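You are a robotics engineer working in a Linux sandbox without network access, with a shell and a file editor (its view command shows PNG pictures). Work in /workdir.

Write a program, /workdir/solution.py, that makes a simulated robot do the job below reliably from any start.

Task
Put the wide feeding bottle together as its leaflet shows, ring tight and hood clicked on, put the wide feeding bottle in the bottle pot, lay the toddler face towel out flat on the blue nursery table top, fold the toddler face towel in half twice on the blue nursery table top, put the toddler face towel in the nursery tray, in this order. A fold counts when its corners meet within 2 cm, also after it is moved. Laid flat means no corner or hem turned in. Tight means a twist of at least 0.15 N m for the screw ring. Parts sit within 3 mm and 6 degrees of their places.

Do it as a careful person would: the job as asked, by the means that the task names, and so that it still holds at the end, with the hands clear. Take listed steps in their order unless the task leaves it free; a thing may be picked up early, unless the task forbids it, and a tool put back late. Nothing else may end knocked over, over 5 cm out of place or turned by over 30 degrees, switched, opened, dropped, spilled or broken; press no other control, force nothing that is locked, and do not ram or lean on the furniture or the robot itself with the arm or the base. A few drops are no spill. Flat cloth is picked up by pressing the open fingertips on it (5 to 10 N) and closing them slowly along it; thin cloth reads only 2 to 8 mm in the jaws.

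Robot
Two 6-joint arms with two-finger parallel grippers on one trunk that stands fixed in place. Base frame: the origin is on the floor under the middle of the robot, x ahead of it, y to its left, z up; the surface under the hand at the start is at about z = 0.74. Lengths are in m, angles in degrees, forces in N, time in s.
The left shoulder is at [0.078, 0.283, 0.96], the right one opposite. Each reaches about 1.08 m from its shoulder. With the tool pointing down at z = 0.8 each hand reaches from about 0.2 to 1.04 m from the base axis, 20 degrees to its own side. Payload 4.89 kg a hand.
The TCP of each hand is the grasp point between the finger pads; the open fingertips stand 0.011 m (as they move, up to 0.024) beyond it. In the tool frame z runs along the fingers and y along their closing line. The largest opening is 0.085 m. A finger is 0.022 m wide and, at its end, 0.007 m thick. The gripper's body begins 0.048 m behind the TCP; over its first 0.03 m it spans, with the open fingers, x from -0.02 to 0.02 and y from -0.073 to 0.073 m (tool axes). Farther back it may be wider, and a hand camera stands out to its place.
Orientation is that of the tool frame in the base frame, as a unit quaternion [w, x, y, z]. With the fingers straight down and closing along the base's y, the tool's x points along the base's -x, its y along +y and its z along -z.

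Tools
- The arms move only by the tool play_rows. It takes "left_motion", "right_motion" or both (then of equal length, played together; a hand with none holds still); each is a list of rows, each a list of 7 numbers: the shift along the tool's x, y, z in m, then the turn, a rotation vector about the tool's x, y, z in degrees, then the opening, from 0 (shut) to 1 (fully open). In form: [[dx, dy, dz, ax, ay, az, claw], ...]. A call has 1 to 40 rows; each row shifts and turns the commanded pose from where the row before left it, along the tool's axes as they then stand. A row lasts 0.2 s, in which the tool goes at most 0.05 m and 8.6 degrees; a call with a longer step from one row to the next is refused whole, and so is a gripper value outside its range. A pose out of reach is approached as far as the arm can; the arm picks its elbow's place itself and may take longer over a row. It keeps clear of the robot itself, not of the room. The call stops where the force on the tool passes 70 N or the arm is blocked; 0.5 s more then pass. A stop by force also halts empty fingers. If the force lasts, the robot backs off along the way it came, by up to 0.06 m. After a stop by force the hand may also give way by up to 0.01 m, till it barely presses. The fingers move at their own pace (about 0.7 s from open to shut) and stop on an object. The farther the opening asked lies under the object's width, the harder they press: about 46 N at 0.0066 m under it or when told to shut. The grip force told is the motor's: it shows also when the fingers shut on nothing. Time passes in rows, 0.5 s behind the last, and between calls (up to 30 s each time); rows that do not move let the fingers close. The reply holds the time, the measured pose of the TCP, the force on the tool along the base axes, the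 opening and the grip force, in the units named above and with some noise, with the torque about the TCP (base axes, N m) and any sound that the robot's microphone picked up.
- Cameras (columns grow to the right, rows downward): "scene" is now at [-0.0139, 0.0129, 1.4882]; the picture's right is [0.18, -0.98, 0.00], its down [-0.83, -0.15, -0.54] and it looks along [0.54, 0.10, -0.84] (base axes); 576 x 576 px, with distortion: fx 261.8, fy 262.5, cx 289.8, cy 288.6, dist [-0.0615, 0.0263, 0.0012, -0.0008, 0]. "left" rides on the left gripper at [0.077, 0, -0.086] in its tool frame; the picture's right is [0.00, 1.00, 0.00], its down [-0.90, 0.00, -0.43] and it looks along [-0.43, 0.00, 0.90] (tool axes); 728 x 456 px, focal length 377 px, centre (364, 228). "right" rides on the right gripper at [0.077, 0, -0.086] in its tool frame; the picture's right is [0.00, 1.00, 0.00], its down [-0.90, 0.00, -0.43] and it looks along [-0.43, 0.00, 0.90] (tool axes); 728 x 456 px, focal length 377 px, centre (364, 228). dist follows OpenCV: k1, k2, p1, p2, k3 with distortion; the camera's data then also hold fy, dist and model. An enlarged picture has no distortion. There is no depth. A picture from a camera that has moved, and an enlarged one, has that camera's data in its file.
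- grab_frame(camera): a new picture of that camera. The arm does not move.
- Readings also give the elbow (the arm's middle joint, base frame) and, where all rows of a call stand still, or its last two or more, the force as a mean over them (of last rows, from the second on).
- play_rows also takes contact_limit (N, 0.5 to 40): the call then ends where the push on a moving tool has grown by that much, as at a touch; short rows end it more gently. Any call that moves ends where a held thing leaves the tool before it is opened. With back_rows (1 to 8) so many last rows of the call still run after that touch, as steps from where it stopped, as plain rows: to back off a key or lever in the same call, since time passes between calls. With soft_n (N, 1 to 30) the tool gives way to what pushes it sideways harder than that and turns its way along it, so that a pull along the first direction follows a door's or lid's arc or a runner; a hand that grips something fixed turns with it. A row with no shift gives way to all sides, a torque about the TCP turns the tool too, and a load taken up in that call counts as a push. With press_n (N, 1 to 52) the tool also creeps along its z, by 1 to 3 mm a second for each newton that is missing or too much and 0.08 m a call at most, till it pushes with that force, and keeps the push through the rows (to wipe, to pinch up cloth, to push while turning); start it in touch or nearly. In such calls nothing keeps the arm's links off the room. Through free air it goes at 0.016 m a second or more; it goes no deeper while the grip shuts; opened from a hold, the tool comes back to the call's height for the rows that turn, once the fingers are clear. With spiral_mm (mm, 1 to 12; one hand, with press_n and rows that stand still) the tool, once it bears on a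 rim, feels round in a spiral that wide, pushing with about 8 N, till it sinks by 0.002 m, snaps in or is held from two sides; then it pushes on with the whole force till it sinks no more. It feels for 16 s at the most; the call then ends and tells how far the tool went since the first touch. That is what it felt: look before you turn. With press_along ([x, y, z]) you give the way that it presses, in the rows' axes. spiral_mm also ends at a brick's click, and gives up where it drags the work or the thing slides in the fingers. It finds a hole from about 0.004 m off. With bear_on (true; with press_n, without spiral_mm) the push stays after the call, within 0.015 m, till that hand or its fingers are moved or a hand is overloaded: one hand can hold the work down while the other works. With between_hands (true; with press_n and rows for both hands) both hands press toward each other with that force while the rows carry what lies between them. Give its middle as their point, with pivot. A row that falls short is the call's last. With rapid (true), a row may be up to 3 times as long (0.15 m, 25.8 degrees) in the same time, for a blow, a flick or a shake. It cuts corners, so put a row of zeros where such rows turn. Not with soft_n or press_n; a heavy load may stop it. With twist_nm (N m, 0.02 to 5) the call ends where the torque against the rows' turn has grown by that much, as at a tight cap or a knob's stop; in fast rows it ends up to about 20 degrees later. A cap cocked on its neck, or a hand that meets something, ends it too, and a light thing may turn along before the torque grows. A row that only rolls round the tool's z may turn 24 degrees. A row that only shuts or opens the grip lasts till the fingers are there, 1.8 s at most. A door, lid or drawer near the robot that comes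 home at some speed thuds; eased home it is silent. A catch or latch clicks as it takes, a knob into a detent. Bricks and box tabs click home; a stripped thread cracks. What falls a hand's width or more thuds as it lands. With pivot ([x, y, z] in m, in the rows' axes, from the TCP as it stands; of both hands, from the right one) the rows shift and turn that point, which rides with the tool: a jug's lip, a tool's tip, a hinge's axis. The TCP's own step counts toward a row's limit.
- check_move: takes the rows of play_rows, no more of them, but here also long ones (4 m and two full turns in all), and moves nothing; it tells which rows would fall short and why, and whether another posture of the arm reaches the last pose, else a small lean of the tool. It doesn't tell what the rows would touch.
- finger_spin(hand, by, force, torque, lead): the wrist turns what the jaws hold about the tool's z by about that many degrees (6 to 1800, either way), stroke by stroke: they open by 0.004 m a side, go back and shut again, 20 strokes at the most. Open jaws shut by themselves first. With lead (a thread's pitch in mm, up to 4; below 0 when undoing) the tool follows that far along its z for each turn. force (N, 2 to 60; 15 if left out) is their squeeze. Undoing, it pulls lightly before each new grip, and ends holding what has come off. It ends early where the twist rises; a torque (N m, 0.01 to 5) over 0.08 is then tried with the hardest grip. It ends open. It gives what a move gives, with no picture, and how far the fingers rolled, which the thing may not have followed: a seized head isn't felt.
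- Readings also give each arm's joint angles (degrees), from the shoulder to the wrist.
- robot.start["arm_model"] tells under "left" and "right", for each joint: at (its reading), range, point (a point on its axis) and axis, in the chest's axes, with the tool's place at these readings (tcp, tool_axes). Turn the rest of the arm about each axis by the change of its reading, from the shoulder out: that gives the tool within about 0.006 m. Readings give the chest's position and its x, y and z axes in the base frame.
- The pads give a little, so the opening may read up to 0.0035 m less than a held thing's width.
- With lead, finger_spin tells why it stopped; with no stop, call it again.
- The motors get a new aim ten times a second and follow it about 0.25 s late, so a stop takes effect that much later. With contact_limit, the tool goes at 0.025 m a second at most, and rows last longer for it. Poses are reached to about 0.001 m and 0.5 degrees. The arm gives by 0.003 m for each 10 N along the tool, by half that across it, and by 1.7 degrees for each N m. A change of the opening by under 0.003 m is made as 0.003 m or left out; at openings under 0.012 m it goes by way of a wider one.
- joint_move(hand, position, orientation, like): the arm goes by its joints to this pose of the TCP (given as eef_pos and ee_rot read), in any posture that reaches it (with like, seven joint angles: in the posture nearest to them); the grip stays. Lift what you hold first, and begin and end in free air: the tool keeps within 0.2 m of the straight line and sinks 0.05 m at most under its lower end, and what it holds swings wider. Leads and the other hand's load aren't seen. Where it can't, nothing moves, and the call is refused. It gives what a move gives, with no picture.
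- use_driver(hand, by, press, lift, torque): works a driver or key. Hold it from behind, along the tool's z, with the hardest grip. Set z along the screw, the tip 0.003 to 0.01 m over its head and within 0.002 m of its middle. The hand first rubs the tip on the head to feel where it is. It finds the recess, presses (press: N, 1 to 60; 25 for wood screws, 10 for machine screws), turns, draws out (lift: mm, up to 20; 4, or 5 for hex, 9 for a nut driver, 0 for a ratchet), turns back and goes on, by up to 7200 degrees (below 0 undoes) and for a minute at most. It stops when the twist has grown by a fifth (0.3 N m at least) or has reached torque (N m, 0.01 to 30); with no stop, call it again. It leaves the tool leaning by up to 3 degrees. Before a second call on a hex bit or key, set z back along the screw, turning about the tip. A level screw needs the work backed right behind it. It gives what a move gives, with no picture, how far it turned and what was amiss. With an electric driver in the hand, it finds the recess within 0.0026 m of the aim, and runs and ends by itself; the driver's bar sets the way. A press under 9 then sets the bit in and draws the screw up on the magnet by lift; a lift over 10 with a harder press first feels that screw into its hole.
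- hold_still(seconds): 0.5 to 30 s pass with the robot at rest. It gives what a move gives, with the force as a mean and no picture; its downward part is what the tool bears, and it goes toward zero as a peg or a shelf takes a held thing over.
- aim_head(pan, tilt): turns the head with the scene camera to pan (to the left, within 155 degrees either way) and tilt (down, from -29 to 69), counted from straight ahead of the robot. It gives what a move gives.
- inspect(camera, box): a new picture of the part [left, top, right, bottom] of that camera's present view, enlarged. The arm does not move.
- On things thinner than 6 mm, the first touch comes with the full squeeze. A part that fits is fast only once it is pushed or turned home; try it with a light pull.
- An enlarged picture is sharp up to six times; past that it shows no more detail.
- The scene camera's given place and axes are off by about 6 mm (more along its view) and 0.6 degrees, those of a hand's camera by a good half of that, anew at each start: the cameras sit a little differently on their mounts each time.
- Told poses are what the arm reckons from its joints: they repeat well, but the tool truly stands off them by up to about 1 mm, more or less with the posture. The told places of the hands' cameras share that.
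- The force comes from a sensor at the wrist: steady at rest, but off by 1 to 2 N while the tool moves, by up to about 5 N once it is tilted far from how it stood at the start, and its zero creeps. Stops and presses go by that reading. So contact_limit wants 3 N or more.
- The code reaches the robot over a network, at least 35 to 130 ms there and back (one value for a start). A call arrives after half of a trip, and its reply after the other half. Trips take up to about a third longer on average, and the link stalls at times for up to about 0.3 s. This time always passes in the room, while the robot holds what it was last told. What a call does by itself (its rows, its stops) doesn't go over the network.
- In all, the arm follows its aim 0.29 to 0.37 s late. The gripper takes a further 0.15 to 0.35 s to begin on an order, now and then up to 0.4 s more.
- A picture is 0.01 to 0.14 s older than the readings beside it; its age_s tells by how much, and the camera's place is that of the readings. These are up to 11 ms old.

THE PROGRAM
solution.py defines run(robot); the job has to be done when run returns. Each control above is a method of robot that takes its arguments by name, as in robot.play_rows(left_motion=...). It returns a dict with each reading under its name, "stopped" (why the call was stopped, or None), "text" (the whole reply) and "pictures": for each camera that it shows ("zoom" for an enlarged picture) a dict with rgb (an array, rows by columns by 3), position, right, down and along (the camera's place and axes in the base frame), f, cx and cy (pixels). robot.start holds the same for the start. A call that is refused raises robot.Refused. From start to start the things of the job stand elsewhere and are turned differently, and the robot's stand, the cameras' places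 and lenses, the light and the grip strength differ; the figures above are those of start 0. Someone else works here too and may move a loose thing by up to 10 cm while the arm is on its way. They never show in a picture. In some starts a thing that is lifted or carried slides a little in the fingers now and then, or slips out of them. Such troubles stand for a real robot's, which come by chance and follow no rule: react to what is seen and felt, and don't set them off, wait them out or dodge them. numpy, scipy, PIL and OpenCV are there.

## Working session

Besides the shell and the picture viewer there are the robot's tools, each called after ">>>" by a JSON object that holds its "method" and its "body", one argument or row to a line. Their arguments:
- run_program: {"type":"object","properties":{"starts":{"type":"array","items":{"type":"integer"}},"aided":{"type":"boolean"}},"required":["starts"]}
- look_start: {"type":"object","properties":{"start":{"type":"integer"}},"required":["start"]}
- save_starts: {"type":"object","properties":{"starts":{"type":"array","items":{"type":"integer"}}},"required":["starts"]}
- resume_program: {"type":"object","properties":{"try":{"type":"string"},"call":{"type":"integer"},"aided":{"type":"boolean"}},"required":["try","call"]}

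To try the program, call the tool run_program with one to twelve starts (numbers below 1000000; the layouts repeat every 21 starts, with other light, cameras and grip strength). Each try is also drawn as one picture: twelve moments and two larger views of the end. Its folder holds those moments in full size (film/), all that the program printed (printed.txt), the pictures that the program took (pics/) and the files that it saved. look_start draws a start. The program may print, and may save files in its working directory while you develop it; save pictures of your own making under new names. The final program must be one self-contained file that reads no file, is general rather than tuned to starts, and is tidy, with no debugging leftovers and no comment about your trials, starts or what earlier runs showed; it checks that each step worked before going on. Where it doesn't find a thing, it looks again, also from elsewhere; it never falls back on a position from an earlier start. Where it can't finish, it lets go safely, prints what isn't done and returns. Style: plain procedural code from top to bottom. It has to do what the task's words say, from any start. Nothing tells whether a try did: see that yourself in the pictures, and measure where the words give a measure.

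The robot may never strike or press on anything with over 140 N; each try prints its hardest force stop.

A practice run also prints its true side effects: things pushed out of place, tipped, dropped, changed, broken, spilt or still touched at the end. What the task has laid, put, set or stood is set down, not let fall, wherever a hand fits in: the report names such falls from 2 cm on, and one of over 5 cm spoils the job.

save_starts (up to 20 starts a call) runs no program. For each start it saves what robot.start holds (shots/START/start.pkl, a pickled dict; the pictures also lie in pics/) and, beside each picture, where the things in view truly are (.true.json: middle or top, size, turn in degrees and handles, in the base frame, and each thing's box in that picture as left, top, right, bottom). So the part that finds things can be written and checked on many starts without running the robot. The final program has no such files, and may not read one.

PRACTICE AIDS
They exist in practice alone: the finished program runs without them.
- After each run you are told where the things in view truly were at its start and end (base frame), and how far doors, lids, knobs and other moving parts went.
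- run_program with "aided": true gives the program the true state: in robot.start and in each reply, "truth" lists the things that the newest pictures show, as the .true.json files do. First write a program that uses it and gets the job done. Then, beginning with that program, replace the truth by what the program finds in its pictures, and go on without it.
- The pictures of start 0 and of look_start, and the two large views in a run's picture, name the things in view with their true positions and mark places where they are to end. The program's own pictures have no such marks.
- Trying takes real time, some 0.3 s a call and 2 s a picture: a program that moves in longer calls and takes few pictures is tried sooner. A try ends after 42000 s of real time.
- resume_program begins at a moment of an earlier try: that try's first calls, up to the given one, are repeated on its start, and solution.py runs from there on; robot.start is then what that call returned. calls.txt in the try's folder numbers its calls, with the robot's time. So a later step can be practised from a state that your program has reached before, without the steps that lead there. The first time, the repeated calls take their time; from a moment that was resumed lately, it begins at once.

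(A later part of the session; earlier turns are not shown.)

```bash
cd /workdir; cat dev/s3_move.py dev/s9_run.py dev/dbg.py
```

```text
# ---------------------------------------------------------------- moving

def tool_axes(pose):
    return Rotation.from_euler('ZYX', pose[3:6], degrees=True).as_matrix() @ FINGERS_DOWN


def tcp(hand):
    return np.array(READING[hand + '_eef_pos'], float)


def jaws(hand):
    return READING[hand + '_opening']


def measured_pose(hand, like):
    """The pose that the hand reads, with the whole turns of the yaw and the gap taken from a like pose."""
    axes = Rotation.from_quat(np.roll(READING[hand + '_ee_rot'], -1)).as_matrix()
    yaw, tilt, lean = Rotation.from_matrix(axes @ FINGERS_DOWN).as_euler('ZYX', degrees=True)
    return np.array([*tcp(hand), like[3] + (yaw - like[3] + 180) % 360 - 180, tilt, lean, like[6]])


def reach(hand, xy):
    return np.linalg.norm(np.asarray(xy)[..., :2] - ARM_BASE[hand], axis=-1)


def to(xy=None, z=None, yaw=None, gap=None, tilt=0.0, lean=0.0, step=0.048, turn=8.2):
    """The end of one leg of a hand's way; what is left out stays as it is. Step and turn are the most for a row."""
    x, y, tilt, lean = (None,) * 4 if xy is None else (xy[0], xy[1], tilt, lean)
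    return {'pose': np.array([x, y, z, yaw, tilt, lean, gap], float), 'step': step, 'turn': turn}


def ways_for(legs):
    """The poses, row by row, of the hands that the legs name; within a leg the hands keep time with each other."""
    ways = {hand: [AIM[hand]] for hand in HANDS if any(hand in leg for leg in legs)}
    for leg in legs:
        changes, count = {}, 1
        for hand, way in ways.items():
            end = leg.get(hand, to())
            change = changes[hand] = np.nan_to_num(end['pose'] - way[-1])
            count = max(count, np.linalg.norm(change[:3]) / end['step'], np.abs(change[3:6]).sum() / end['turn'])
        count = int(np.ceil(count - 1e-6))
        for hand, way in ways.items():
            start = way[-1]
            way += [start + changes[hand] * np.r_[[row / count] * 6, 1] for row in range(1, count + 1)]
    return ways


def row_between(before, after):
    axes = tool_axes(before)
    shift = axes.T @ (after[:3] - before[:3])
    turn = Rotation.from_matrix(axes.T @ tool_axes(after)).as_rotvec(degrees=True)
    if abs(turn[2]) > 8.5 and np.linalg.norm(shift) < 3e-4:
        shift[:2] = turn[:2] = 0
    return np.round([*shift, *turn, np.clip(after[6] / FULLY_OPEN, 0, 1)], 7).tolist()


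def keep_track(hand, way, stopped, press):
    """Works out where the commanded pose stands after a call, since the next rows count from there."""
    way = np.array(way)
    if stopped:
        fine = np.stack([np.interp(np.arange(0, len(way) - 0.99, 0.02), range(len(way)), part) for part in way.T], 1)
        misses = np.linalg.norm(fine[:, :3] - tcp(hand), axis=1)
        misses += np.abs((fine[:, 3] - measured_pose(hand, way[0])[3] + 180) % 360 - 180) * 0.001
        AIM[hand] = fine[misses.argmin()]
        AIM[hand][6] = way[max(1, int(np.ceil(misses.argmin() * 0.02)))][6]
    else:
        AIM[hand] = way[-1]
    now = measured_pose(hand, AIM[hand])
    astray = np.linalg.norm(now[:3] - AIM[hand][:3]) > 0.0025 or np.abs(now[3:6] - AIM[hand][3:6]).max() > 1.2
    moved = np.ptp(way[:, :3], axis=0).max() > 0
    if press:
        AIM[hand][2] = now[2] - 0.00044 * press
    elif stopped and ('measured' in stopped or astray):
        AIM[hand] = now
    elif moved and astray and np.linalg.norm(READING[hand + '_contact_force']) < 4:
        AIM[hand] = now


def play(robot, legs, **options):
    """Plays legs, each a dict of ends by hand. Gives the reason if the robot stopped early."""
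    ways = ways_for(legs)
    for first in range(0, len(next(iter(ways.values()))) - 1, 40):
        pieces = {hand: way[first:first + 41] for hand, way in ways.items()}
        rows = {hand + '_motion': [row_between(*pair) for pair in zip(piece, piece[1:])]
                for hand, piece in pieces.items()}
        READING.update(robot.play_rows(**rows, **options))
        if READING['stopped']:
            break
    for hand, piece in pieces.items():
        keep_track(hand, piece, READING['stopped'], options.get('press_n'))
    return READING['stopped']


def go(robot, hand, *ends, **options):
    return play(robot, [{hand: end} for end in ends], **options)


def line_up(robot, hand, xy, z=None):
    """Takes out what the hand's reading is still off from a place."""
    for _ in range(2):
        off = np.r_[xy, tcp(hand)[2] if z is None else z] - tcp(hand)
        if np.linalg.norm(off) > 0.0008:
            go(robot, hand, to(AIM[hand][:2] + off[:2], AIM[hand][2] + off[2]), to())


def rest_of(hand):
    return to((0.45, 0.52 * SIDE[hand]), 1.06, 0, step=0.1, turn=18)


def park(robot, hands=HANDS):
    """Takes empty hands up and aside, out of the other's way and of the head camera's view."""
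    hands = [hand for hand in hands if np.linalg.norm(AIM[hand][:3] - rest_of(hand)['pose'][:3]) > 0.02]
    low = {hand: to(z=TRAVEL) for hand in hands if AIM[hand][2] < TRAVEL - 0.005}
    if low:
        play(robot, [low])
    if hands:
        play(robot, [{hand: rest_of(hand) for hand in hands}], rapid=True)


def travel(robot, hand, xy, yaw, gap=None, z=TRAVEL):
    """Brings a hand over a place, high enough to clear everything on the table."""
    park(robot, [other for other in HANDS if other != hand])
    rise = [to(z=z)] if AIM[hand][2] < z - 0.005 else []
    if hand in HELD:
        return go(robot, hand, *rise, to(xy, z, yaw), to())
    return go(robot, hand, *rise, to(), to(xy, z, yaw, gap, step=0.09, turn=20), to(), rapid=True)


# ---------------------------------------------------------------- looking

def hand_view(robot, hand, centre=None, half=0.22, z=TABLE):
    picture = robot.grab_frame(camera=hand)['pictures'][hand]
    return plan_view(picture, tcp(hand)[:2] if centre is None else centre, half, 0.001, z)


def corrected(picture):
    return dict(picture, position=picture['position'] + np.r_[SCENE['offset'], 0])


def enlarged(robot, centre, half):
    """The head camera's enlarged picture of a square on the table."""
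    picture = corrected(SCENE['picture'])
    at = pixels(picture, grid(centre, half, 2 * half).reshape(-1, 2), TABLE)
    side = min(np.ptp(at, axis=0).max(), len(picture['rgb']) - 2)
    low = np.clip((at.min(0) + at.max(0) - side) / 2, 0, len(picture['rgb']) - 1 - side)
    box = [int(value) for value in (*low, *(low + side))]
    return corrected(robot.inspect(camera='scene', box=box)['pictures']['zoom'])


def loose_things():
    return [name for name in ROUND if name not in MOUNTED and name not in [held[0] for held in HELD.values()]]


def survey(robot):
    """Finds the table and the things on it with the head camera, and gives its view."""
    park(robot)
    SCENE['picture'] = robot.grab_frame(camera='scene')['pictures']['scene']
    view = plan_view(corrected(SCENE['picture']), AHEAD, 0.8, 0.002)
    if 'edge' not in SCENE:
        trace_table(view)
    for name in OBLONG:
        if name not in PLACE or outline_fit(view, name, PLACE[name][None, :2], PLACE[name][2:], blur=0.006)[0] < 0.3:
            fit, xy, yaw = find_anywhere(view, name)
            if fit > 0.35:
                PLACE[name] = np.r_[xy, yaw]
    between = [PLACE[name][:2] for name in ('tray', 'basket') if name in PLACE]
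    middle = SCENE['middle'] = np.mean(between, 0) - (0.04, 0) if len(between) == 2 else AHEAD
    close = view if 'bottle' in MOUNTED else plan_view(enlarged(robot, middle - (0, 0.04), 0.36), middle, 0.5, 0.0015)
    for name in loose_things():
        fit, xy, _ = find_anywhere(close, name)
        if fit < 0.5 and close is not view:
            fit, xy, _ = max((fit, xy, 0), find_anywhere(view, name), key=lambda found: found[0])
        if fit > 0.4:
            PLACE[name] = np.r_[xy, 0]
    return view


def glance(robot, hand, wanted):
    """Brings the places of the loose things that a hand's camera sees up to date; tells if the wanted one is there."""
    view = hand_view(robot, hand)
    seen = {}
    for name in loose_things():
        fit, xy = find_near(view, name, PLACE[name][:2], 0.033) if name in PLACE else (0, None)
        if fit < 0.55:
            fit, xy, _ = find_anywhere(view, name)
            fit -= 0.1
        if fit >= 0.55:
            seen[name] = xy
    shifts = [xy - PLACE[name][:2] for name, xy in seen.items() if name in PLACE]
    shifts = [shift for shift in shifts if np.linalg.norm(shift) < 0.04]
    if shifts and not SCENE['offset'].any():
        SCENE['offset'] = np.median(shifts, 0) + 1e-9
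        for place in [SCENE['edge'], SCENE['middle'], *PLACE.values()]:
            place[:2] += SCENE['offset']
    PLACE.update({name: np.r_[xy, 0] for name, xy in seen.items()})
    return wanted in seen


def search(robot, name):
    """Looks for a thing with the head camera, and then from above with each hand."""
    PLACE.pop(name, None)
    if not HELD:
        survey(robot)
    back = PLACE['leaflet'][0] - 0.12 if 'leaflet' in PLACE else 0.55
    for x, y in ((back, 0.0), (back - 0.22, 0.0), (back - 0.05, 0.25), (back - 0.22, 0.25), (back - 0.22, -0.28),
                 (back, -0.28)):
        if name in PLACE:
            return
        hand = min(HELD or HANDS, key=lambda one: reach(one, (x, y)))
        if reach(hand, (x, y)) < 0.84:
            travel(robot, hand, (x, y), 0, FULLY_OPEN, 0.99)
            glance(robot, hand, name)
    if name not in PLACE:
        raise GiveUp(f'the {name} is not to be seen')


# ---------------------------------------------------------------- the job

def begin(robot):
    READING.update(robot.start)
    for hand in HANDS:
        AIM[hand] = measured_pose(hand, [0, 0, 0, 0, 0, 0, FULLY_OPEN])
    SCENE['offset'] = np.zeros(2)
    survey(robot)


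def run(robot):
    begin(robot)
    assemble_bottle(robot)
    put_in_pot(robot)
    do_towel(robot)
    park(robot)


# ================= development harness =================
import pickle as _pk, time as _tm, sys as _sys, traceback as _tb
from PIL import Image as _Im
_T0=_tm.time()
def log(*a):
    with open('log.txt','a') as f: f.write(' '.join(str(x) for x in a)+'\n')
def _where():
    f=_sys._getframe(2); out=[]
    while f:
        n=f.f_code.co_name
        if n not in ('go','play','run','call','_run','<module>','assemble_bottle','wrapped') and f.f_code.co_filename==_where.__code__.co_filename: out.append(f'{n}:{f.f_lineno}' if len(out)<1 else n)
        f=f.f_back
    return '<'.join(out[:3])
def _r(v,k=1000): return ','.join(f'{x*k:.1f}'.rstrip('0').rstrip('.') for x in np.ravel(v))
_SHORT={'wide feeding bottle':'bottle','grip sleeve':'sleeve','air vent':'vent','amber teat':'teat','screw ring':'ring','teat hood':'hood','bottle pot':'pot'}
TRUTH={}
class _Spy:
    def __init__(s,robot): s.r=robot; s.start=robot.start; s.Refused=robot.Refused; s.n=0; s.old={}
    def __getattr__(s,name):
        def call(**k):
            w=_where(); r=getattr(s.r,name)(**k); s.n+=1
            if r.get('pictures') and name in ('grab_frame','inspect'):
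                p=next(iter(r['pictures'].values())); f=f"{s.n:03d}_{k['camera'][0]}_"+'_'.join(x.split(':')[0] for x in w.split('<')[1:])
                _Im.fromarray(p['rgb']).save(f+'.jpg',quality=92); _pk.dump((p,r.get('truth'),{'AIM':dict(AIM),'PLACE':dict(PLACE),'offset':SCENE.get('offset'),'R':{a:b for a,b in READING.items() if a!='pictures'}}),open(f+'.pkl','wb'))
                new=[]
                for t in r.get('truth') or []:
                    if 'centre' in t: TRUTH[t['name']]=t
                    if t['name'] in _SHORT and 'centre' in t:
                        v=np.r_[t['centre'],t['tilt']/1000]; o=s.old.get(t['name'])
                        if o is None or np.abs(v-o).max()>0.0011: new.append(f"{_SHORT[t['name']]}({_r(v)})"); s.old[t['name']]=v
                    if 'own_corners' in t:
                        v=np.array(t['own_corners']); o=s.old.get('towel')
                        if o is None or np.abs(v-o).max()>0.0021: new.append('towel '+' '.join(f'({_r(c)})' for c in v)+f" open {t['lies_open']}"); s.old['towel']=v
                log(f'#{s.n} PIC {f}',*new)
            elif 'time' in r:
                hs=[h for h in HANDS if k.get(h+'_motion')] or list(HANDS); o={a:b for a,b in k.items() if 'motion' not in a and a!='rapid'}
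                ex=[l[:70] for l in r['text'].split('\n') if l.startswith('heard')]
                st=(r['stopped'] or '').split(';')[0].replace('stopped in ','').replace('the force on the tool changed by as much as was asked','touch')
                log(f"#{s.n} {r['time']:.0f}s {w}",*[f"{h[0].upper()}({_r(r[h+'_eef_pos'])}) o{r[h+'_opening']*1000:.1f} F({_r(r[h+'_contact_force'],1)})"+(f" T({_r(r[h+'_wrist_torque'],100)})" if o else '') for h in hs],o or '',st,*ex)
            return r
        return call
def _trace(name,fmt):
    inner=globals()[name]
    def wrapped(*a,**k):
        r=inner(*a,**k); t=fmt(r,*a,**k)
        if t: log('   ',name,t)
        return r
    globals()[name]=wrapped
_trace('find_near',lambda r,v,n,xy,*a,**k: f'{n} {r[0]:.2f} d({_r(r[1]-xy)})' if _sys._getframe(2).f_code.co_name!='glance' else '')
_trace('glance',lambda r,ro,h,w: f'{w} {r} '+' '.join(f'{n}({_r(p[:2].round(3))})' for n,p in PLACE.items() if n in ROUND))
_trace('survey',lambda r,ro: ' '.join(f'{n}({_r(p[:2].round(3))})' for n,p in PLACE.items()))
_trace('look_at_towel',lambda r,*a: f'area {r[1]:.4f} '+' '.join(f"({_r(c['tip'].round(3))}|{c['angle']:.0f}|{c['trust']:.2f})" for c in r[2]))
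_trace('best_corners',lambda r,*a: 'none' if not r else ' '.join(f"{h[0]}({_r(c['tip'].round(3))})" for h,c in r.items()))
_trace('corner_below',lambda r,ro,h,e: 'none' if not r else f"d({_r(r['tip']-e)}) {r['angle']:.0f}")
_trace('stretch',lambda r,*a: f'{r:.3f}')
_trace('towel_place',lambda r,d,w: f'{d:.3f}x{w:.3f} at ({_r(r[0].round(3))}) yaw {r[1]} room {r[2]*1000:.0f}' if _sys._getframe(2).f_code.co_name!='make_room' else '')
_run=run
def run(robot):
    try: (globals().get('experiment') or _run)(_Spy(robot))
    except Exception: log(_tb.format_exc()); print(_tb.format_exc()[-300:])
    log('END wall',round(_tm.time()-_T0))
```

```bash
cd /workdir; cat dev/s4_bottle.py
```

```text
# ---------------------------------------------------------------- the bottle

def room_at(xy, z, yaw, gap, but=()):
    """The least distance between a hand that points down and the things on the table."""
    discs = [((0, side * across), radius, over) for side in (-1, 1) for across, radius, over in
             ((gap / 2 + 0.004, 0.012, -0.022), (gap / 2 + 0.016, 0.017, 0.012), (0.053, 0.022, 0.043))]
    discs += [((0, 0), 0.045, 0.07), ((-0.077, 0), 0.04, 0.055)]
    room = 1.0
    for offset, radius, over in discs:
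        centre, height = xy + turned(offset, yaw), z + over - TABLE
        for name in PLACE:
            if name not in but and height < height_of(name) + (0.03 if name == 'basket' else 0.004):
                room = min(room, gap_to(name, centre) - radius + (LEAFLET_LEAN * height if name == 'leaflet' else 0))
    return room


def grip_yaws(hand, name):
    """Two yaws at right angles between which the hand can roll round a part; the second is None without the room."""
    yaws = np.arange(-120, 121, 15)
    part = PARTS[name]
    rooms = np.array([room_at(PLACE[name][:2], TABLE + part['hold'], yaw, part['wide'], [name]) for yaw in yaws])
    sweeps = np.array([rooms[first:first + 7].min() for first in range(len(yaws) - 6)])
    best = np.argmax(np.minimum(sweeps, 0.012) - 2e-5 * np.abs(yaws[:-6]))
    if sweeps[best] > 0.004 and hand == 'right':
        return yaws[best], yaws[best + 6]
    return yaws[np.argmax(np.minimum(rooms, 0.015) - 2e-5 * np.abs(yaws))], None


def free_spot(name, hand, near):
    """A place on the table, in reach of this hand and the right one, with room all round for the hand."""
    spots = grid(SCENE['middle'], 0.35, 0.01).reshape(-1, 2)
    spots = spots[(inside_table(spots) > 0.07) & (np.maximum(reach(hand, spots), reach('right', spots)) < 0.8)
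                  & (reach('right', spots) > 0.36)]
    if 'leaflet' in PLACE:
        spots = spots[(PLACE['leaflet'][:2] - spots) @ heading(PLACE['leaflet'][2]) > 0.07]
    if len(spots) == 0:
        raise GiveUp('no part of the table top is in reach')
    room = np.zeros(len(spots))
    for other in PLACE:
        if other != name:
            tall = other == 'bottle' or name == 'bottle' and other in PARTS
            room = np.minimum(room, gap_to(other, spots) - (0.135 if tall else 0.085))
    return spots[np.argmax(room - 0.02 * np.linalg.norm(spots - near, axis=1))]


def holds(hand):
    least, most = PARTS[HELD[hand][0]]['reads']
    return least < jaws(hand) < most


def lose(robot, hand):
    """Forgets a part that is no longer properly in the jaws."""
    PLACE.pop(HELD.pop(hand)[0], None)
    go(robot, hand, to(gap=0.06))


def release(robot, hand, gap):
    HELD.pop(hand, None)
    go(robot, hand, to(gap=gap), to(z=AIM[hand][2] + 0.03, step=0.015), to(z=max(TRAVEL, AIM[hand][2] + 0.03)))


def carry(robot, hand, xy, yaw, over):
    """Takes the held part to a place, its foot at least that high over the table. Tells if it is still held."""
    start = AIM[hand][:2]
    way = start + np.linspace(0, 1, 30)[:, None] * (xy - start)
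    passed = [height_of(name) + 0.012 for name in PLACE if name != 'leaflet' and gap_to(name, way).min() < 0.11]
    z = TABLE + HELD[hand][1] + max([over] + passed)
    park(robot, [other for other in HANDS if other != hand])
    rise = [to(z=min(z, AIM[hand][2] + 0.015), step=0.008), to(z=z, step=0.035)] if AIM[hand][2] < z else []
    stopped = go(robot, hand, *rise, to(xy, z, yaw, step=0.04), to())
    if stopped and holds(hand):
        stopped = go(robot, hand, to(z=z), to(xy, z, yaw), to())
    if stopped or not holds(hand):
        lose(robot, hand)
    return hand in HELD


def set_down(robot, hand):
    """Stands the held part on a free spot of the table."""
    name, hold = HELD[hand]
    spot = free_spot(name, hand, AIM[hand][:2])
    if carry(robot, hand, spot, 0, 0.03):
        go(robot, hand, to(z=TABLE + hold + 0.018))
        go(robot, hand, to(z=TABLE + hold - 0.004, step=0.004), contact_limit=4)
        PLACE[name] = np.r_[tcp(hand)[:2], 0]
        release(robot, hand, FULLY_OPEN if name == 'sleeve' else 0.07)


def close_on(robot, name, centred):
    """Finds a standing part and shuts a hand on it; with centred, from two sides in turn, which puts it on the
    hand's axis. Gives the hand and, if the part was centred, its place."""
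    part = PARTS[name]
    hold = TABLE + part['hold'] + (0.004 if name == 'bottle' and 'teat' in MOUNTED else 0)
    for _ in range(6):
        if name not in PLACE:
            search(robot, name)
        expected = PLACE[name][:2].copy()
        hand = 'right' if reach('right', expected) < max(0.85, reach('left', expected)) else 'left'
        travel(robot, hand, expected, grip_yaws(hand, name)[0], part['wide'], TRAVEL + 0.02 * (name == 'bottle'))
        if not glance(robot, hand, name):
            del PLACE[name]
            continue
        xy = PLACE[name][:2]
        if np.linalg.norm(xy - expected) > 0.045:
            continue
        first, second = grip_yaws(hand, name)
        go(robot, hand, to(xy, yaw=first), to(z=max(hold + 0.02, 0.825, TABLE + height_of(name) + 0.025)))
        if go(robot, hand, to(z=hold, step=0.005), contact_limit=6):
            continue
        if find_near(hand_view(robot, hand, xy, 0.3), name, xy, 0.003)[0] < 0.2:
            continue
        line_up(robot, hand, tcp(hand)[:2], hold)
        place = None
        if centred and second is not None:
            go(robot, hand, to(gap=part['snug']))
            before, across = tcp(hand)[:2], heading(first + 90)
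            go(robot, hand, to(gap=part['wide']), to(yaw=second, turn=23), to(), to(gap=0))
            place = tcp(hand)[:2] + across * ((before - tcp(hand)[:2]) @ across)
        else:
            go(robot, hand, to(gap=0))
        HELD[hand] = (name, tcp(hand)[2] - TABLE)
        if holds(hand):
            del PLACE[name]
            return hand, place
        release(robot, hand, part['wide'])
    raise GiveUp(f'the {name} could not be gripped')


def fetch(robot, name):
    """Takes a part centred in the right hand, first moving it to where that can be done. Gives its place."""
    for _ in range(4):
        hand, place = close_on(robot, name, True)
        if place is not None:
            return place
        set_down(robot, hand)
    raise GiveUp(f'there is no room to centre the {name}')


def centre_bottle(robot):
    """Finds the bottle's axis by the fingers, which also lines up what lies on its neck."""
    PLACE['bottle'] = np.r_[fetch(robot, 'bottle'), 0]
    SCENE['axis'], SCENE['yaw'] = PLACE['bottle'][:2].copy(), AIM['right'][3]
    release(robot, 'right', PARTS['bottle']['wide'])


def stand_bottle_clear(robot):
    """Moves the bottle to where the hand can get at each of the other parts without touching it."""
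    if 'bottle' not in PLACE:
        search(robot, 'bottle')
    crowded = any(name not in PLACE or gap_to(name, PLACE['bottle'][:2]) < 0.125 for name in PARTS if name != 'bottle')
    if crowded or reach('right', PLACE['bottle']) > 0.8:
        set_down(robot, close_on(robot, 'bottle', False)[0])
    centre_bottle(robot)


def bring_over_bottle(robot, name):
    """Fetches a part and holds it just over the bottle, on its axis, with the hand turned as it was when it found
    that axis. Gives the hand's place for that, or None."""
    place, yaw = fetch(robot, name), SCENE['yaw']
    off = turned(place - tcp('right')[:2], yaw - AIM['right'][3])
    if 'bottle' not in PLACE or np.linalg.norm(PLACE['bottle'][:2] - SCENE['axis']) > 0.012:
        set_down(robot, 'right')
        centre_bottle(robot)
        return None
    target = SCENE['axis'] - off
    if not carry(robot, 'right', target, yaw, 0):
        return None
    if find_near(hand_view(robot, 'right'), 'bottle', SCENE['axis'], 0.003)[0] < 0.15:
        set_down(robot, 'right')
        search(robot, 'bottle')
        centre_bottle(robot)
        return None
    line_up(robot, 'right', target)
    return target


def over_seat(name):
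    """How far the foot of the part in the right hand is over its seat."""
    return tcp('right')[2] - HELD['right'][1] - TABLE - PARTS[name]['seat']


def rock(robot):
    """Rocks the held part round on its foot under a light push, so that a rim under it guides it to the middle."""
    xy = AIM['right'][:2]
    leans = [to(xy, tilt=tilt, lean=lean) for tilt, lean in 5 * heading(np.arange(0, 721, 45))]
    go(robot, 'right', *leans, to(xy), to(), press_n=5, pivot=[0, 0, float(HELD['right'][1])])


def lower_to_seat(robot, name, target, clear, slack):
    """Lowers the held part by touch from that far over its seat; where it lands on a rim, it rocks it and then tries
    close by."""
    seat = TABLE + PARTS[name]['seat'] + HELD['right'][1]
    go(robot, 'right', to(z=seat + clear, step=0.02))
    for shift in [np.zeros(2), *(0.0012 * heading(np.arange(0, 360, 90))), *(0.0022 * heading(np.arange(45, 360, 90)))]:
        line_up(robot, 'right', target + shift)
        touched = go(robot, 'right', to(z=seat - 0.007, step=0.003), contact_limit=4)
        if not touched or not holds('right'):
            return False
        before = 1.0
        while slack < over_seat(name) < before - 0.0015:
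            before = over_seat(name)
            rock(robot)
        if over_seat(name) < slack:
            return True
        go(robot, 'right', to(z=tcp('right')[2] + 0.003), to(), to())
    return False


def seen_on_bottle(robot, name):
    view = hand_view(robot, 'right')
    fit, xy = find_near(view, name, SCENE['axis'], 0.009, PARTS[name]['seat'])
    return fit > 0.35 and np.linalg.norm(xy - SCENE['axis']) < 0.009


def note_mounted(name):
    MOUNTED.append(name)
    PLACE.pop(name, None)
    LOOKS['bottle'].update(LOOKS[name])
    ROUND['bottle'] += [(height + PARTS[name]['seat'], radius) for height, radius in ROUND[name]]


def take_back(robot):
    """After a part did not go on: puts it down again, if it is still held, and finds the bottle's axis anew."""
    if 'right' in HELD:
        go(robot, 'right', to(z=TABLE + HELD['right'][1] + height_of('bottle') + 0.012, step=0.015))
        set_down(robot, 'right')
    centre_bottle(robot)


def mount_sleeve(robot):
    """The soft sleeve is held squashed, so the jaws let it round out as it passes the neck and then the body."""
    for _ in range(4):
        if bring_over_bottle(robot, 'sleeve') is None:
            continue
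        hold = TABLE + HELD.pop('right')[1]
        go(robot, 'right', to(z=hold + 0.107, step=0.01))
        easing = [to(gap=gap) for gap in (0.033, 0.038, 0.042, 0.046)]
        go(robot, 'right', *easing, to(z=hold + 0.082, step=0.005), contact_limit=4)
        if jaws('right') < 0.055 or go(robot, 'right', to(z=0.81, step=0.005), contact_limit=4):
            z, yaw = AIM['right'][2:4]
            easing = [to(z=z - 0.003 * row, yaw=yaw - 8 * row, gap=0.047 + 0.003 * row) for row in range(1, 5)]
            go(robot, 'right', *easing, contact_limit=4)
        release(robot, 'right', 0.075)
        LOOKS['bottle'].update(LOOKS['sleeve'])
        if not seen_on_bottle(robot, 'sleeve'):
            centre_bottle(robot)
        if seen_on_bottle(robot, 'sleeve'):
            return note_mounted('sleeve')
        PLACE.pop('sleeve', None)
    raise GiveUp('the sleeve did not slide down the bottle')


def mount_on_neck(robot, name):
    for _ in range(4):
        target = bring_over_bottle(robot, name)
        if target is None:
            continue
        if lower_to_seat(robot, name, target, 0.018, 0.007 if name == 'teat' else 0.004):
            release(robot, 'right', 0.055)
            if seen_on_bottle(robot, name):
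                return note_mounted(name)
        take_back(robot)
    raise GiveUp(f'the {name} did not go onto the bottle')


def start_ring(robot):
    """Puts the ring over the teat and turns it onto the thread until it lifts the bottle."""
    for _ in range(4):
        target = bring_over_bottle(robot, 'ring')
        if target is None:
            continue
        for _ in range(3):
            if not lower_to_seat(robot, 'ring', target, 0.02, 0.003):
                break
            go(robot, 'right', to(yaw=max(SCENE['yaw'] - 200, -130), turn=20), press_n=8)
            foot = tcp('right')[2]
            before = find_near(hand_view(robot, 'right'), 'sleeve', SCENE['axis'], 0.006, 0.011)[1]
            go(robot, 'right', to(z=foot + 0.02, step=0.007), to())
            after = find_near(hand_view(robot, 'right'), 'sleeve', SCENE['axis'], 0.012, 0.031)[1]
            if holds('right') and np.linalg.norm(after - before) < 0.004:
                HELD['right'] = ('ring', foot - TABLE)
                del PLACE['bottle']
                return
            go(robot, 'right', to(yaw=SCENE['yaw'], turn=23))
        take_back(robot)
    raise GiveUp('the ring did not take the thread')


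def tighten_ring(robot):
    """The left hand takes the bottle's body from the side, in the air, and the right hand screws the ring home."""
    hold = HELD['right'][1]
    body, yaw, tilt = np.array([0.55, -0.05, 0.98]), -75, -80
    along = tool_axes([0, 0, 0, yaw, tilt, 0])[:, 2]
    near, far = body - 0.07 * along, body - 0.15 * along + [0, 0, 0.04]
    top = body[2] + hold - 0.062
    go(robot, 'right', to(z=top, step=0.035), to(body, step=0.04))
    if not holds('right'):
        raise GiveUp('the bottle slipped out of the hand')
    go(robot, 'left', to(far, far[2], yaw, FULLY_OPEN, tilt, step=0.08, turn=18), to(), rapid=True)
    go(robot, 'left', to(near, near[2], tilt=tilt), to(body, body[2], tilt=tilt, step=0.02), to(), to(gap=0))
    if not 0.044 < jaws('left') < 0.06:
        raise GiveUp('the left hand did not get hold of the bottle')
    tight = False
    for _ in range(8):
        go(robot, 'right', to(gap=0.062), to(yaw=130, turn=23), to(), to(gap=0))
        stopped = go(robot, 'right', to(z=AIM['right'][2] - 0.002, yaw=-110, turn=12), twist_nm=0.25)
        if stopped and holds('right'):
            tight = True
            break
    hold -= top - tcp('right')[2]
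    HELD['right'] = ('ring', hold)
    go(robot, 'left', to(gap=FULLY_OPEN), to(near, near[2], tilt=tilt, step=0.025), to(far, far[2], tilt=tilt))
    park(robot, ['left'])
    go(robot, 'right', to(SCENE['axis'], yaw=0), to(z=TABLE + hold + 0.02, step=0.04))
    go(robot, 'right', to(z=TABLE + hold - 0.015, step=0.004), contact_limit=4)
    SCENE['axis'] = tcp('right')[:2]
    PLACE['bottle'] = np.r_[SCENE['axis'], 0]
    release(robot, 'right', 0.07)
    if not tight:
        raise GiveUp('the ring did not come tight')
    PARTS['ring']['seat'] -= 0.006
    PARTS['bottle'].update(hold=0.118, wide=0.070, snug=0.046, reads=PARTS['ring']['reads'])
    if not seen_on_bottle(robot, 'ring'):
        raise GiveUp('the bottle does not stand where it was put')
    note_mounted('ring')


def mount_hood(robot):
    for _ in range(4):
        target = bring_over_bottle(robot, 'hood')
        if target is None:
            continue
        if lower_to_seat(robot, 'hood', target, 0.02, 0.006):
            for force in (35, 45, 52):
                heard = READING['text']
                go(robot, 'right', *[to()] * 4, press_n=force)
                if any(sound in heard + READING['text'] for sound in ('snap', 'click')):
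                    note_mounted('hood')
                    HELD['right'] = ('hood', tcp('right')[2] - TABLE)
                    go(robot, 'right', to(z=tcp('right')[2] + 0.002))
                    del PLACE['bottle']
                    return
        take_back(robot)
    raise GiveUp('the hood did not click on')


def make_room(robot):
    """With the bottle, slides its pot a little aside if the flat towel would not have room."""
    pot, rooms = PLACE['pot'][:2].copy(), {}
    for angle in (None, *range(90, 271, 30)):
        PLACE['pot'][:2] = pot if angle is None else pot + 0.036 * heading(angle)
        if angle is None or inside_table(PLACE['pot'][:2]) > 0.05 and gap_to('tray', PLACE['pot'][:2]) > 0.05:
            rooms[angle] = min(towel_place(*TOWEL)[2], 0.035) + 0.008 * (angle is None)
        if rooms[None] > 0.035:
            break
    angle = max(rooms, key=rooms.get)
    PLACE['pot'][:2] = pot if angle is None else pot + 0.036 * heading(angle)
    if angle is not None:
        z = tcp('right')[2]
        go(robot, 'right', to(z=z + 0.003), to(pot + 0.041 * heading(angle), step=0.004), to(PLACE['pot']), to())
        go(robot, 'right', to(z=z - 0.004, step=0.003), contact_limit=4)


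def put_in_pot(robot):
    hold = HELD['right'][1]
    for _ in range(5):
        if 'pot' not in PLACE:
            search(robot, 'pot')
        pot = PLACE['pot'][:2]
        if not carry(robot, 'right', pot + (0.05, 0), 0, 0.075):
            raise GiveUp('the bottle slipped out of the hand')
        if not glance(robot, 'right', 'pot'):
            del PLACE['pot']
            continue
        pot = PLACE['pot'][:2]
        go(robot, 'right', to(pot, step=0.03), to())
        touched = go(robot, 'right', to(z=TABLE + hold - 0.008, step=0.005), contact_limit=4)
        view = hand_view(robot, 'right')
        if touched and tcp('right')[2] < TABLE + hold + 0.025 and find_near(view, 'pot', pot, 0.006)[0] > 0.25:
            PLACE.pop('bottle', None)
            make_room(robot)
            release(robot, 'right', 0.075)
            MOUNTED.append('bottle')
            LOOKS['pot'].update(white=1, beige=1, pink=1)
            ROUND['pot'] += ROUND['bottle']
            return
    raise GiveUp('the bottle did not go into the pot')


def assemble_bottle(robot):
    stand_bottle_clear(robot)
    mount_sleeve(robot)
    centre_bottle(robot)
    mount_on_neck(robot, 'vent')
    mount_on_neck(robot, 'teat')
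    centre_bottle(robot)
    start_ring(robot)
    tighten_ring(robot)
    mount_hood(robot)
```

```bash
cd /workdir; cat dev/s5a_cloth.py dev/s5b_towel.py
```

```text
# ---------------------------------------------------------------- the towel in pictures

def across(vector):
    return np.array([-vector[1], vector[0]])


def bearing(vector):
    return np.degrees(np.arctan2(vector[1], vector[0]))


def towel_outline(view):
    """Points 2 mm apart, anticlockwise round the largest patch of the towel's colour in a view, and its area."""
    cloth = cv2.morphologyEx(view['cloth'].astype(np.uint8), cv2.MORPH_OPEN, np.ones((3, 3), np.uint8))
    outlines = cv2.findContours(cloth, cv2.RETR_EXTERNAL, cv2.CHAIN_APPROX_NONE)[0]
    points = max(outlines, key=cv2.contourArea, default=np.zeros((1, 1, 2)))[:, 0, ::-1] * view['cell'] + view['corner']
    area = cv2.contourArea(points.astype(np.float32), oriented=True)
    if abs(area) < 0.001:
        return None, 0.0
    points = gaussian_filter1d(points[::1 if area > 0 else -1], 1.2, axis=0, mode='wrap')
    along = np.cumsum(np.linalg.norm(points - np.roll(points, 1, 0), axis=1))
    marks = np.arange(0, along[-1], 0.002)
    return np.stack([np.interp(marks, along, part, period=along[-1]) for part in points.T], 1), abs(area)


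def corners_of(view, outline):
    """The pointed places of an outline, each with its two edges and with how much it looks like one of the towel's
    own corners: square, evenly shaded and standing well out from the rest."""
    ahead, behind = np.roll(outline, -10, 0) - outline, np.roll(outline, 10, 0) - outline
    angles = np.degrees(np.arctan2(*ahead.T) - np.arctan2(*behind.T)) % 360
    light = cv2.GaussianBlur(view['light'], (0, 0), 0.8)
    steps = np.array([(a, b) for a in range(4, 18, 2) for b in range(4, 22 - a, 2)]) * 0.001
    corners = []
    for at in np.flatnonzero((angles < 140) & (angles == minimum_filter1d(angles, 19, mode='wrap'))):
        tip = outline[at]
        sides = [outline[(at + way * np.arange(2, 16)) % len(outline)] for way in (1, -1)]
        edges = np.array([unit(side[-4:].mean(0) - side[:4].mean(0)) for side in sides])
        close = np.array([unit(side[4:7].mean(0) - side[:3].mean(0)) for side in sides])
        skew = abs(np.degrees(np.arccos(np.clip(close[0] @ close[1], -1, 1))) - 86)
        shading = min(sample(view, light, tip + steps @ close).std(), 0.15)
        doubt = 0.7 + skew / 19 + shading / 0.04 - np.linalg.norm(tip - outline.mean(0)) / 0.06
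        corners.append({'tip': tip, 'edges': edges, 'trust': 1 / (1 + np.exp(doubt)),
                        'angle': np.degrees(np.arccos(np.clip(edges[0] @ edges[1], -1, 1)))})
    return corners


def look_at_towel(robot, z=CLOTH):
    """The towel's outline, area and corners as the head camera sees them with the hands aside."""
    outline = towel_outline(survey(robot))[0]
    if outline is None:
        raise GiveUp('the towel is not to be seen')
    middle = (outline.min(0) + outline.max(0)) / 2
    half = np.ptp(outline, axis=0).max() / 2 + 0.06
    view = plan_view(enlarged(robot, middle, half), middle, half + 0.06, 0.001, z)
    outline, area = towel_outline(view)
    if outline is None:
        raise GiveUp('the towel is not to be seen')
    return outline, area, corners_of(view, outline)


def corner_below(robot, hand, expected):
    """The corner that a hand's camera sees at about the expected place, or None."""
    view = hand_view(robot, hand, expected, 0.14, CLOTH)
    outline = towel_outline(view)[0]
    corners = [] if outline is None else corners_of(view, outline)
    corners = [corner for corner in corners if np.linalg.norm(corner['tip'] - expected) < 0.03]
    return min(corners, key=lambda corner: np.linalg.norm(corner['tip'] - expected), default=None)


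def box_of(outline):
    """The four corners of the smallest oblong round an outline: near left, near right, far left, far right."""
    points = cv2.boxPoints(cv2.minAreaRect(outline.astype(np.float32))).astype(float)
    left, right = np.split(points[np.argsort(-points[:, 1])], 2)
    return np.stack([left[np.argsort(left[:, 0])], right[np.argsort(right[:, 0])]], 1).reshape(4, 2)


# ---------------------------------------------------------------- handling the towel

def edge_grip(point, inward, yaw):
    """A pinch of the hem at a point: one finger pins the cloth a flap's length in, and the other sweeps up to it."""
    return {'start': point + inward * (FLAP - PINCH_GAP / 2), 'end': point + inward * (FLAP - 0.003), 'yaw': yaw}


def corner_grip(corner, toward):
    """A pinch of a corner, on the hem that leads toward a point, or astride the tip if that is a narrow one."""
    if corner['angle'] < 62:
        middle = unit(corner['edges'].sum(0))
        spot = corner['tip'] + 0.032 * middle
        return {'start': spot, 'end': spot, 'yaw': bearing(middle)}
    which = np.argmax(corner['edges'] @ (toward - corner['tip']))
    hem = corner['edges'][which]
    inward = across(hem) * (1 - 2 * which)
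    inset = INSET + max(0.0, FLAP * (corner['edges'][1 - which] @ hem))
    return edge_grip(corner['tip'] + inset * hem, inward, bearing(hem))


def can_grip(hand, grip):
    """Tells if a hand can make a pinch, and sets its yaw to one that the wrist can take."""
    grip['yaw'] = (grip['yaw'] + 90 * SIDE[hand] + 180) % 360 - 180 - 90 * SIDE[hand]
    if not -195 < grip['yaw'] * SIDE[hand] < 60:
        grip['yaw'] -= 180 * np.sign(grip['yaw'])
    return (0.3 < reach(hand, grip['start']) < 0.87 and inside_table(grip['start']) > 0.012
            and room_at(grip['start'], TABLE + 0.028, grip['yaw'], PINCH_GAP) > 0.002)


def arms_apart(spots):
    """Tells if both hands can be at their spots at once, each clear of the other's arm."""
    for hand, other in (HANDS, HANDS[::-1]):
        arm = ARM_BASE[other] + np.linspace(0, 1, 30)[:, None] * (spots[other] - ARM_BASE[other])
        if np.linalg.norm(arm - spots[hand], axis=1).min() < HANDS_APART:
            return False
    return spots['left'][1] > spots['right'][1]


def hover(robot, grips, z=0.82):
    """Brings the open hands over their pinches, from the sides where there are two."""
    park(robot, [hand for hand in HANDS if hand not in grips])
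    side = 0.05 * (len(grips) - 1)
    play(robot, [{hand: to(z=max(AIM[hand][2], 0.95)) for hand in grips},
                 {hand: to(grip['start'] + (0, side * SIDE[hand]), 0.95, grip['yaw'], PINCH_GAP, step=0.09, turn=20)
                  for hand, grip in grips.items()}, {hand: to() for hand in grips}], rapid=True)
    play(robot, [{hand: to(grip['start'], 0.92) for hand, grip in grips.items()}, {hand: to(z=z) for hand in grips},
                 {hand: to() for hand in grips}])


def has_cloth(hand):
    return 0.0015 < jaws(hand) < 0.03 and AIM[hand][6] < 0.001


def pinch(robot, grips, low):
    """Presses the open fingertips on the cloth, from a height just over it, closes them and lifts a little.
    Gives the hands that then hold cloth."""
    if play(robot, [{hand: to(grip['start'], yaw=grip['yaw']) for hand, grip in grips.items()},
                    {hand: to(z=low, step=0.012) for hand in grips}]):
        return []
    closing = [{hand: to(grip['start'] + (grip['end'] - grip['start']) * part, gap=PINCH_GAP * (1 - part))
                for hand, grip in grips.items()} for part in (0, 0, *np.linspace(0.125, 1, 8), 1)]
    play(robot, closing, press_n=7)
    play(robot, [{hand: to(z=tcp(hand)[2] + 0.012, step=0.008) for hand in grips}, {hand: to() for hand in grips}])
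    return [hand for hand in grips if has_cloth(hand)]


def let_go(robot, hands, gap=0.05):
    play(robot, [{hand: to(gap=gap) for hand in hands}, {hand: to(z=AIM[hand][2] + 0.03, step=0.012) for hand in hands},
                 {hand: to(z=max(AIM[hand][2] + 0.03, TRAVEL)) for hand in hands}])


def towel_place(depth, width):
    """The middle and yaw of the roomiest oblong of that size on the table, and the room round it."""
    sides = np.array([(x, y) for x in np.linspace(-0.5, 0.5, 7) for y in np.linspace(-0.5, 0.5, 9)]) * (depth, width)
    middles = grid(SCENE['middle'], 0.2, 0.01).reshape(-1, 2)
    best = (-1.0,)
    for yaw in range(-20, 21, 4):
        points = middles[:, None] + turned(sides, yaw)
        rooms = [inside_table(points).min(1) + 0.005,
                 0.9 - np.maximum(reach('left', points[:, -1]), reach('right', points[:, -9]))]
        rooms += [gap_to(name, points).min(1) - 0.02 * (name == 'leaflet') for name in PLACE]
        if 'pot' in PLACE:
            rooms.append(gap_to('pot', points[:, [0, 8]]).min(1) - 0.04)
        rooms = np.minimum(rooms, 0.07)
        score = rooms.min(0) + 0.3 * rooms.mean(0) - 2e-4 * abs(yaw) - 0.02 * np.linalg.norm(middles - SCENE['middle'], axis=1)
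        if score.max() > best[0]:
            best = (score.max(), middles[score.argmax()], yaw, rooms.min(0)[score.argmax()])
    return best[1:]


def held_line(hands, middle, yaw, width, z, **pace):
    """Ends for one hand at a place, or for two side by side about it."""
    half = width / 2 * (len(hands) - 1) * heading(yaw + 90)
    return {hand: to(middle + SIDE[hand] * half, z, yaw - 90 * SIDE[hand], **pace) for hand in hands}


def stretch(robot, middle, yaw):
    """Draws the hands apart till the cloth between them is taut. Gives how far they then are apart, or 0."""
    stopped = play(robot, [held_line(HANDS, middle, yaw, 0.43, HANG, step=0.004)], contact_limit=3)
    return np.linalg.norm(tcp('left') - tcp('right')) if stopped and all(map(has_cloth, HANDS)) else 0.0


def lift_and_lay(robot, hands):
    """Lets the pinched towel hang, taut if two hands hold it, and draws it out over the table, away from the robot.
    Gives the depth that it is meant to have if it hung by a whole hem, else None."""
    middle, yaw, _ = towel_place(*TOWEL)
    width = max(np.linalg.norm(tcp(hands[0]) - tcp(hands[-1])) - 0.015, HANDS_APART)
    play(robot, [{hand: to(z=0.96, step=0.035) for hand in hands},
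                 held_line(hands, middle, yaw, width, HANG, step=0.035), {hand: to() for hand in hands}])
    taut = stretch(robot, middle, yaw) if len(hands) == 2 and all(map(has_cloth, hands)) else 0.0
    empty = [hand for hand in hands if not has_cloth(hand)]
    if empty:
        play(robot, [{hand: to(gap=0.05) for hand in empty}])
        park(robot, empty)
    hands = [hand for hand in hands if hand not in empty]
    if not hands:
        return None
    width = taut - 0.012 if taut else np.linalg.norm(tcp(hands[0]) - tcp(hands[-1]))
    hems = [side for side in TOWEL if abs(taut + 0.03 - side) < 0.022]
    depth = sum(TOWEL) - hems[0] if hems else 0.22 if taut > TOWEL[1] or not taut else 0.28
    middle, yaw, room = towel_place(depth, max(width + 0.04, 0.2))
    if not hems:
        width = max(width + 2 * min(room - 0.015, 0), HANDS_APART)
    forward, hang = heading(yaw), depth - FLAP + 0.03
    end = middle + forward * (depth / 2 - LANDS)
    start = end - forward * (hang + 0.035)
    while 'pot' in PLACE and gap_to('pot', start + np.linspace(-0.5, 0.5, 9)[:, None] * width * across(forward)).min() < 0.015:
        start = start + 0.005 * forward
    way = [(start, HANG), (start, TABLE + hang + 0.025), (start + 0.05 * forward, TABLE + hang - 0.015),
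           (end - 0.025 * forward, TABLE + 0.045), (end, TABLE + 0.032)]
    legs = [held_line(hands, xy, yaw, width, z, step=0.028) for xy, z in way]
    play(robot, legs[:2] + [{hand: to() for hand in hands}] * 3 + legs[2:])
    let_go(robot, hands)
    return depth if hems else None


def pull_from_heap(robot):
    """Pinches the towel in its middle, as it lies heaped, and lays it on the table."""
    outline = look_at_towel(robot, TABLE + 0.035)[0]
    spots = grid(outline.mean(0), 0.1, 0.01).reshape(-1, 2)
    depths = np.array([cv2.pointPolygonTest(outline.astype(np.float32), tuple(spot), True) for spot in spots])
    if 'basket' in PLACE:
        depths = np.minimum(depths, np.abs(gap_to('basket', spots)) - 0.02)
    spot = spots[depths.argmax()]
    hand = min(HANDS, key=lambda one: reach(one, spot))
    grips = {hand: {'start': spot, 'end': spot, 'yaw': 0}}
    hover(robot, grips, 0.86)
    go(robot, hand, to(z=0.78, step=0.005), contact_limit=5)
    view = hand_view(robot, hand, spot, 0.1, TABLE + 0.02)
    if sample(view, view['cloth'], grid(spot - (0.035, 0), 0.02, 0.004)).mean() > 0.6 and pinch(robot, grips, AIM[hand][2]):
        return lift_and_lay(robot, [hand])
    return let_go(robot, [hand], PINCH_GAP)


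def best_corners(corners, avoid):
    """Two corners, by hand, that the hands can pinch at once and that promise to open the towel; failing that, one.
    Corners near the places to avoid count for less."""
    choices = []
    for left, right in permutations(corners, 2):
        pair = {'left': left, 'right': right}
        grips = {'left': corner_grip(left, right['tip']), 'right': corner_grip(right, left['tip'])}
        apart = np.linalg.norm(left['tip'] - right['tip'])
        if all(can_grip(hand, grips[hand]) for hand in HANDS) and arms_apart({hand: grips[hand]['end'] for hand in HANDS}):
            again = sum(np.linalg.norm(corner['tip'] - place) < 0.05 for corner in (left, right) for place in avoid)
            worth = left['trust'] * right['trust'] * (0.3 if apart > TOWEL[1] + 0.03 else 1) * 0.5 ** again ** 2
            choices.append((worth * (1 + 0.3 * abs(unit(left['tip'] - right['tip'])[1])), pair))
    for corner in corners:
        hand = min(HANDS, key=lambda one: reach(one, corner['tip']))
        if can_grip(hand, corner_grip(corner, SCENE['middle'])):
            again = sum(np.linalg.norm(corner['tip'] - place) < 0.05 for place in avoid)
            choices.append((0.05 * corner['trust'] * 0.3 ** again, {hand: corner}))
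    return max(choices, key=lambda choice: choice[0], default=(0, None))[1]


def grip_corners(robot, corners, low):
    """Pinches a corner with each hand that has one, after a look from close by. Gives the hands that hold cloth."""
    toward = {hand: corners[other]['tip'] if other in corners else SCENE['middle'] for hand, other in (HANDS, HANDS[::-1])}
    grips = {hand: corner_grip(corner, toward[hand]) for hand, corner in corners.items()}
    if not all([can_grip(hand, grip) for hand, grip in grips.items()]):
        return []
    hover(robot, grips)
    for hand, corner in corners.items():
        seen = corner_below(robot, hand, corner['tip'])
        if seen is None:
            return []
        for key in ('start', 'end'):
            grips[hand][key] = grips[hand][key] + seen['tip'] - corner['tip']
    return pinch(robot, grips, low)


def flat_corners(outline, area, corners):
    """The corners, in the order of box_of, if the towel lies as a whole oblong of its full size; else None."""
    box = box_of(outline)
    own = [min(corners, key=lambda corner: np.linalg.norm(corner['tip'] - place), default=None) for place in box]
    if None in own or any(np.linalg.norm(corner['tip'] - place) > 0.025 or abs(corner['angle'] - 90) > 15
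                          for corner, place in zip(own, box)):
        return None
    sides = np.array([np.linalg.norm(own[a]['tip'] - own[b]['tip']) for a, b in ((0, 1), (2, 3), (0, 2), (1, 3))])
    full = np.repeat(TOWEL if sides[:2].sum() < sides[2:].sum() else TOWEL[::-1], 2)
    return own if (sides > full - 0.016).all() and area > 0.95 * np.prod(TOWEL) else None


def spread_towel(robot):
    """Lays the towel out by its most promising corners, again and again, till it lies flat. Gives its corners."""
    avoid = []
    for _ in range(8):
        outline, area, corners = look_at_towel(robot)
        flat = flat_corners(outline, area, corners)
        if flat:
            return flat
        in_basket = 'basket' in PLACE and gap_to('basket', outline.mean(0)) < 0.02
        chosen = None if in_basket else best_corners(corners, avoid)
        if chosen is None or len(avoid) > 5:
            pull_from_heap(robot)
            avoid = []
            continue
        hands = grip_corners(robot, chosen, TABLE + 0.04)
        if len(hands) < len(chosen):
            let_go(robot, chosen, PINCH_GAP)
            avoid += [corner['tip'] for hand, corner in chosen.items() if hand not in hands]
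        else:
            by_hem = lift_and_lay(robot, hands)
            avoid = [] if by_hem else [AIM[hand][:2] for hand in hands]
    raise GiveUp('the towel does not lie flat')


def swing_over(robot, ends, layers):
    """Carries the pinched hem over in an arc low enough to leave the rest where it lies, and puts it down."""
    starts = {hand: AIM[hand][:2] for hand in ends}
    span = np.mean([np.linalg.norm(ends[hand] - starts[hand]) for hand in ends])
    rest = TABLE + 0.03 + 0.004 * layers
    arc = [(0.15, 0.17), (0.4, 0.3), (0.6, 0.3), (0.85, 0.15), (1, 0)]
    play(robot, [{hand: to(starts[hand] + part * (ends[hand] - starts[hand]), rest + rise * span, step=0.018)
                  for hand in ends} for part, rise in arc] + [{hand: to() for hand in ends}])
    kept = all(map(has_cloth, ends))
    let_go(robot, ends)
    return kept


def fold_lengthwise(robot, corners):
    """Folds the flat towel with both hands, its near hem onto the far one or the other way, as there is more room."""
    tips = np.array([corner['tip'] for corner in corners])
    rooms = [min(gap_to(name, (3 * stays.sum(0) + moves.sum(0)) / 8) for name in ('pot', 'leaflet') if name in PLACE)
             for stays, moves in ((tips[:2], tips[2:]), (tips[2:], tips[:2]))]
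    moves, stays = (slice(2, 4), slice(0, 2)) if rooms[0] > min(rooms[1], 0.16) else (slice(0, 2), slice(2, 4))
    spots = {hand: tip + 0.02 * unit(tips.mean(0) - tip) for hand, tip in zip(HANDS, tips[stays])}
    hover(robot, {hand: {'start': spots[hand], 'yaw': bearing(spots[other] - spots[hand])} for hand, other in (HANDS, HANDS[::-1])})
    targets = {hand: corner_below(robot, hand, tip) for hand, tip in zip(HANDS, tips[stays])}
    if None in targets.values():
        return False
    pair = dict(zip(HANDS, corners[moves]))
    if len(grip_corners(robot, pair, TABLE + 0.033)) < 2:
        let_go(robot, HANDS, PINCH_GAP)
        return False
    way = unit(tips[stays].sum(0) - tips[moves].sum(0))
    ends = {hand: targets[hand]['tip'] + INSET * unit(targets[other]['tip'] - targets[hand]['tip']) - LANDS * way
            for hand, other in (HANDS, HANDS[::-1])}
    return swing_over(robot, ends, 1)


def fold_across(robot, outline):
    """Folds the left end of the strip onto its right end."""
    box = box_of(outline)
    left, right = box[::2].mean(0), box[1::2].mean(0)
    way = unit(right - left)
    grip = edge_grip(left, way, bearing(across(way)))
    hand = 'left' if reach('left', right) < max(0.85, reach('right', left)) else 'right'
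    hover(robot, {hand: grip})
    hand_view(robot, hand)
    if not pinch(robot, {hand: grip}, TABLE + 0.038):
        let_go(robot, [hand], PINCH_GAP)
        return False
    return swing_over(robot, {hand: right - LANDS * way}, 3)


def put_in_tray(robot, outline):
    """Pinches the folded towel at its last fold and draws it into the tray."""
    box = box_of(outline)
    left, right = box[::2].mean(0), box[1::2].mean(0)
    way, length = unit(right - left), np.linalg.norm(right - left)
    grip = edge_grip(left, way, bearing(across(way)))
    hover(robot, {'right': grip}, 0.83)
    hand_view(robot, 'right')
    if not pinch(robot, {'right': grip}, TABLE + 0.05):
        let_go(robot, ['right'], PINCH_GAP)
        return False
    middle, yaw = PLACE['tray'][:2], (PLACE['tray'][2] + 45) % 90 - 45
    back = heading(yaw + 90)
    hang = length - FLAP + 0.03
    end = middle + back * (length / 2 - LANDS)
    start = end - back * (hang + 0.005)
    high = TABLE + max(hang + 0.06, height_of('pot') + 0.04)
    go(robot, 'right', to(AIM['right'][:2] + way * hang / 2, TABLE + hang, step=0.015), to(z=high, step=0.03),
       to(start, high, yaw, step=0.03), to(), to())
    hand_view(robot, 'right')
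    go(robot, 'right', to(z=TABLE + hang + 0.02, step=0.015), to(start + 0.03 * back, TABLE + hang - 0.005, step=0.015),
       to(end, TABLE + 0.046, step=0.015), to())
    let_go(robot, ['right'])
    return True


def do_towel(robot):
    for _ in range(3):
        if fold_lengthwise(robot, spread_towel(robot)):
            break
    fold_across(robot, look_at_towel(robot, CLOTH + 0.003)[0])
    put_in_tray(robot, look_at_towel(robot, CLOTH + 0.008)[0])
    look_at_towel(robot, CLOTH + 0.012)
```

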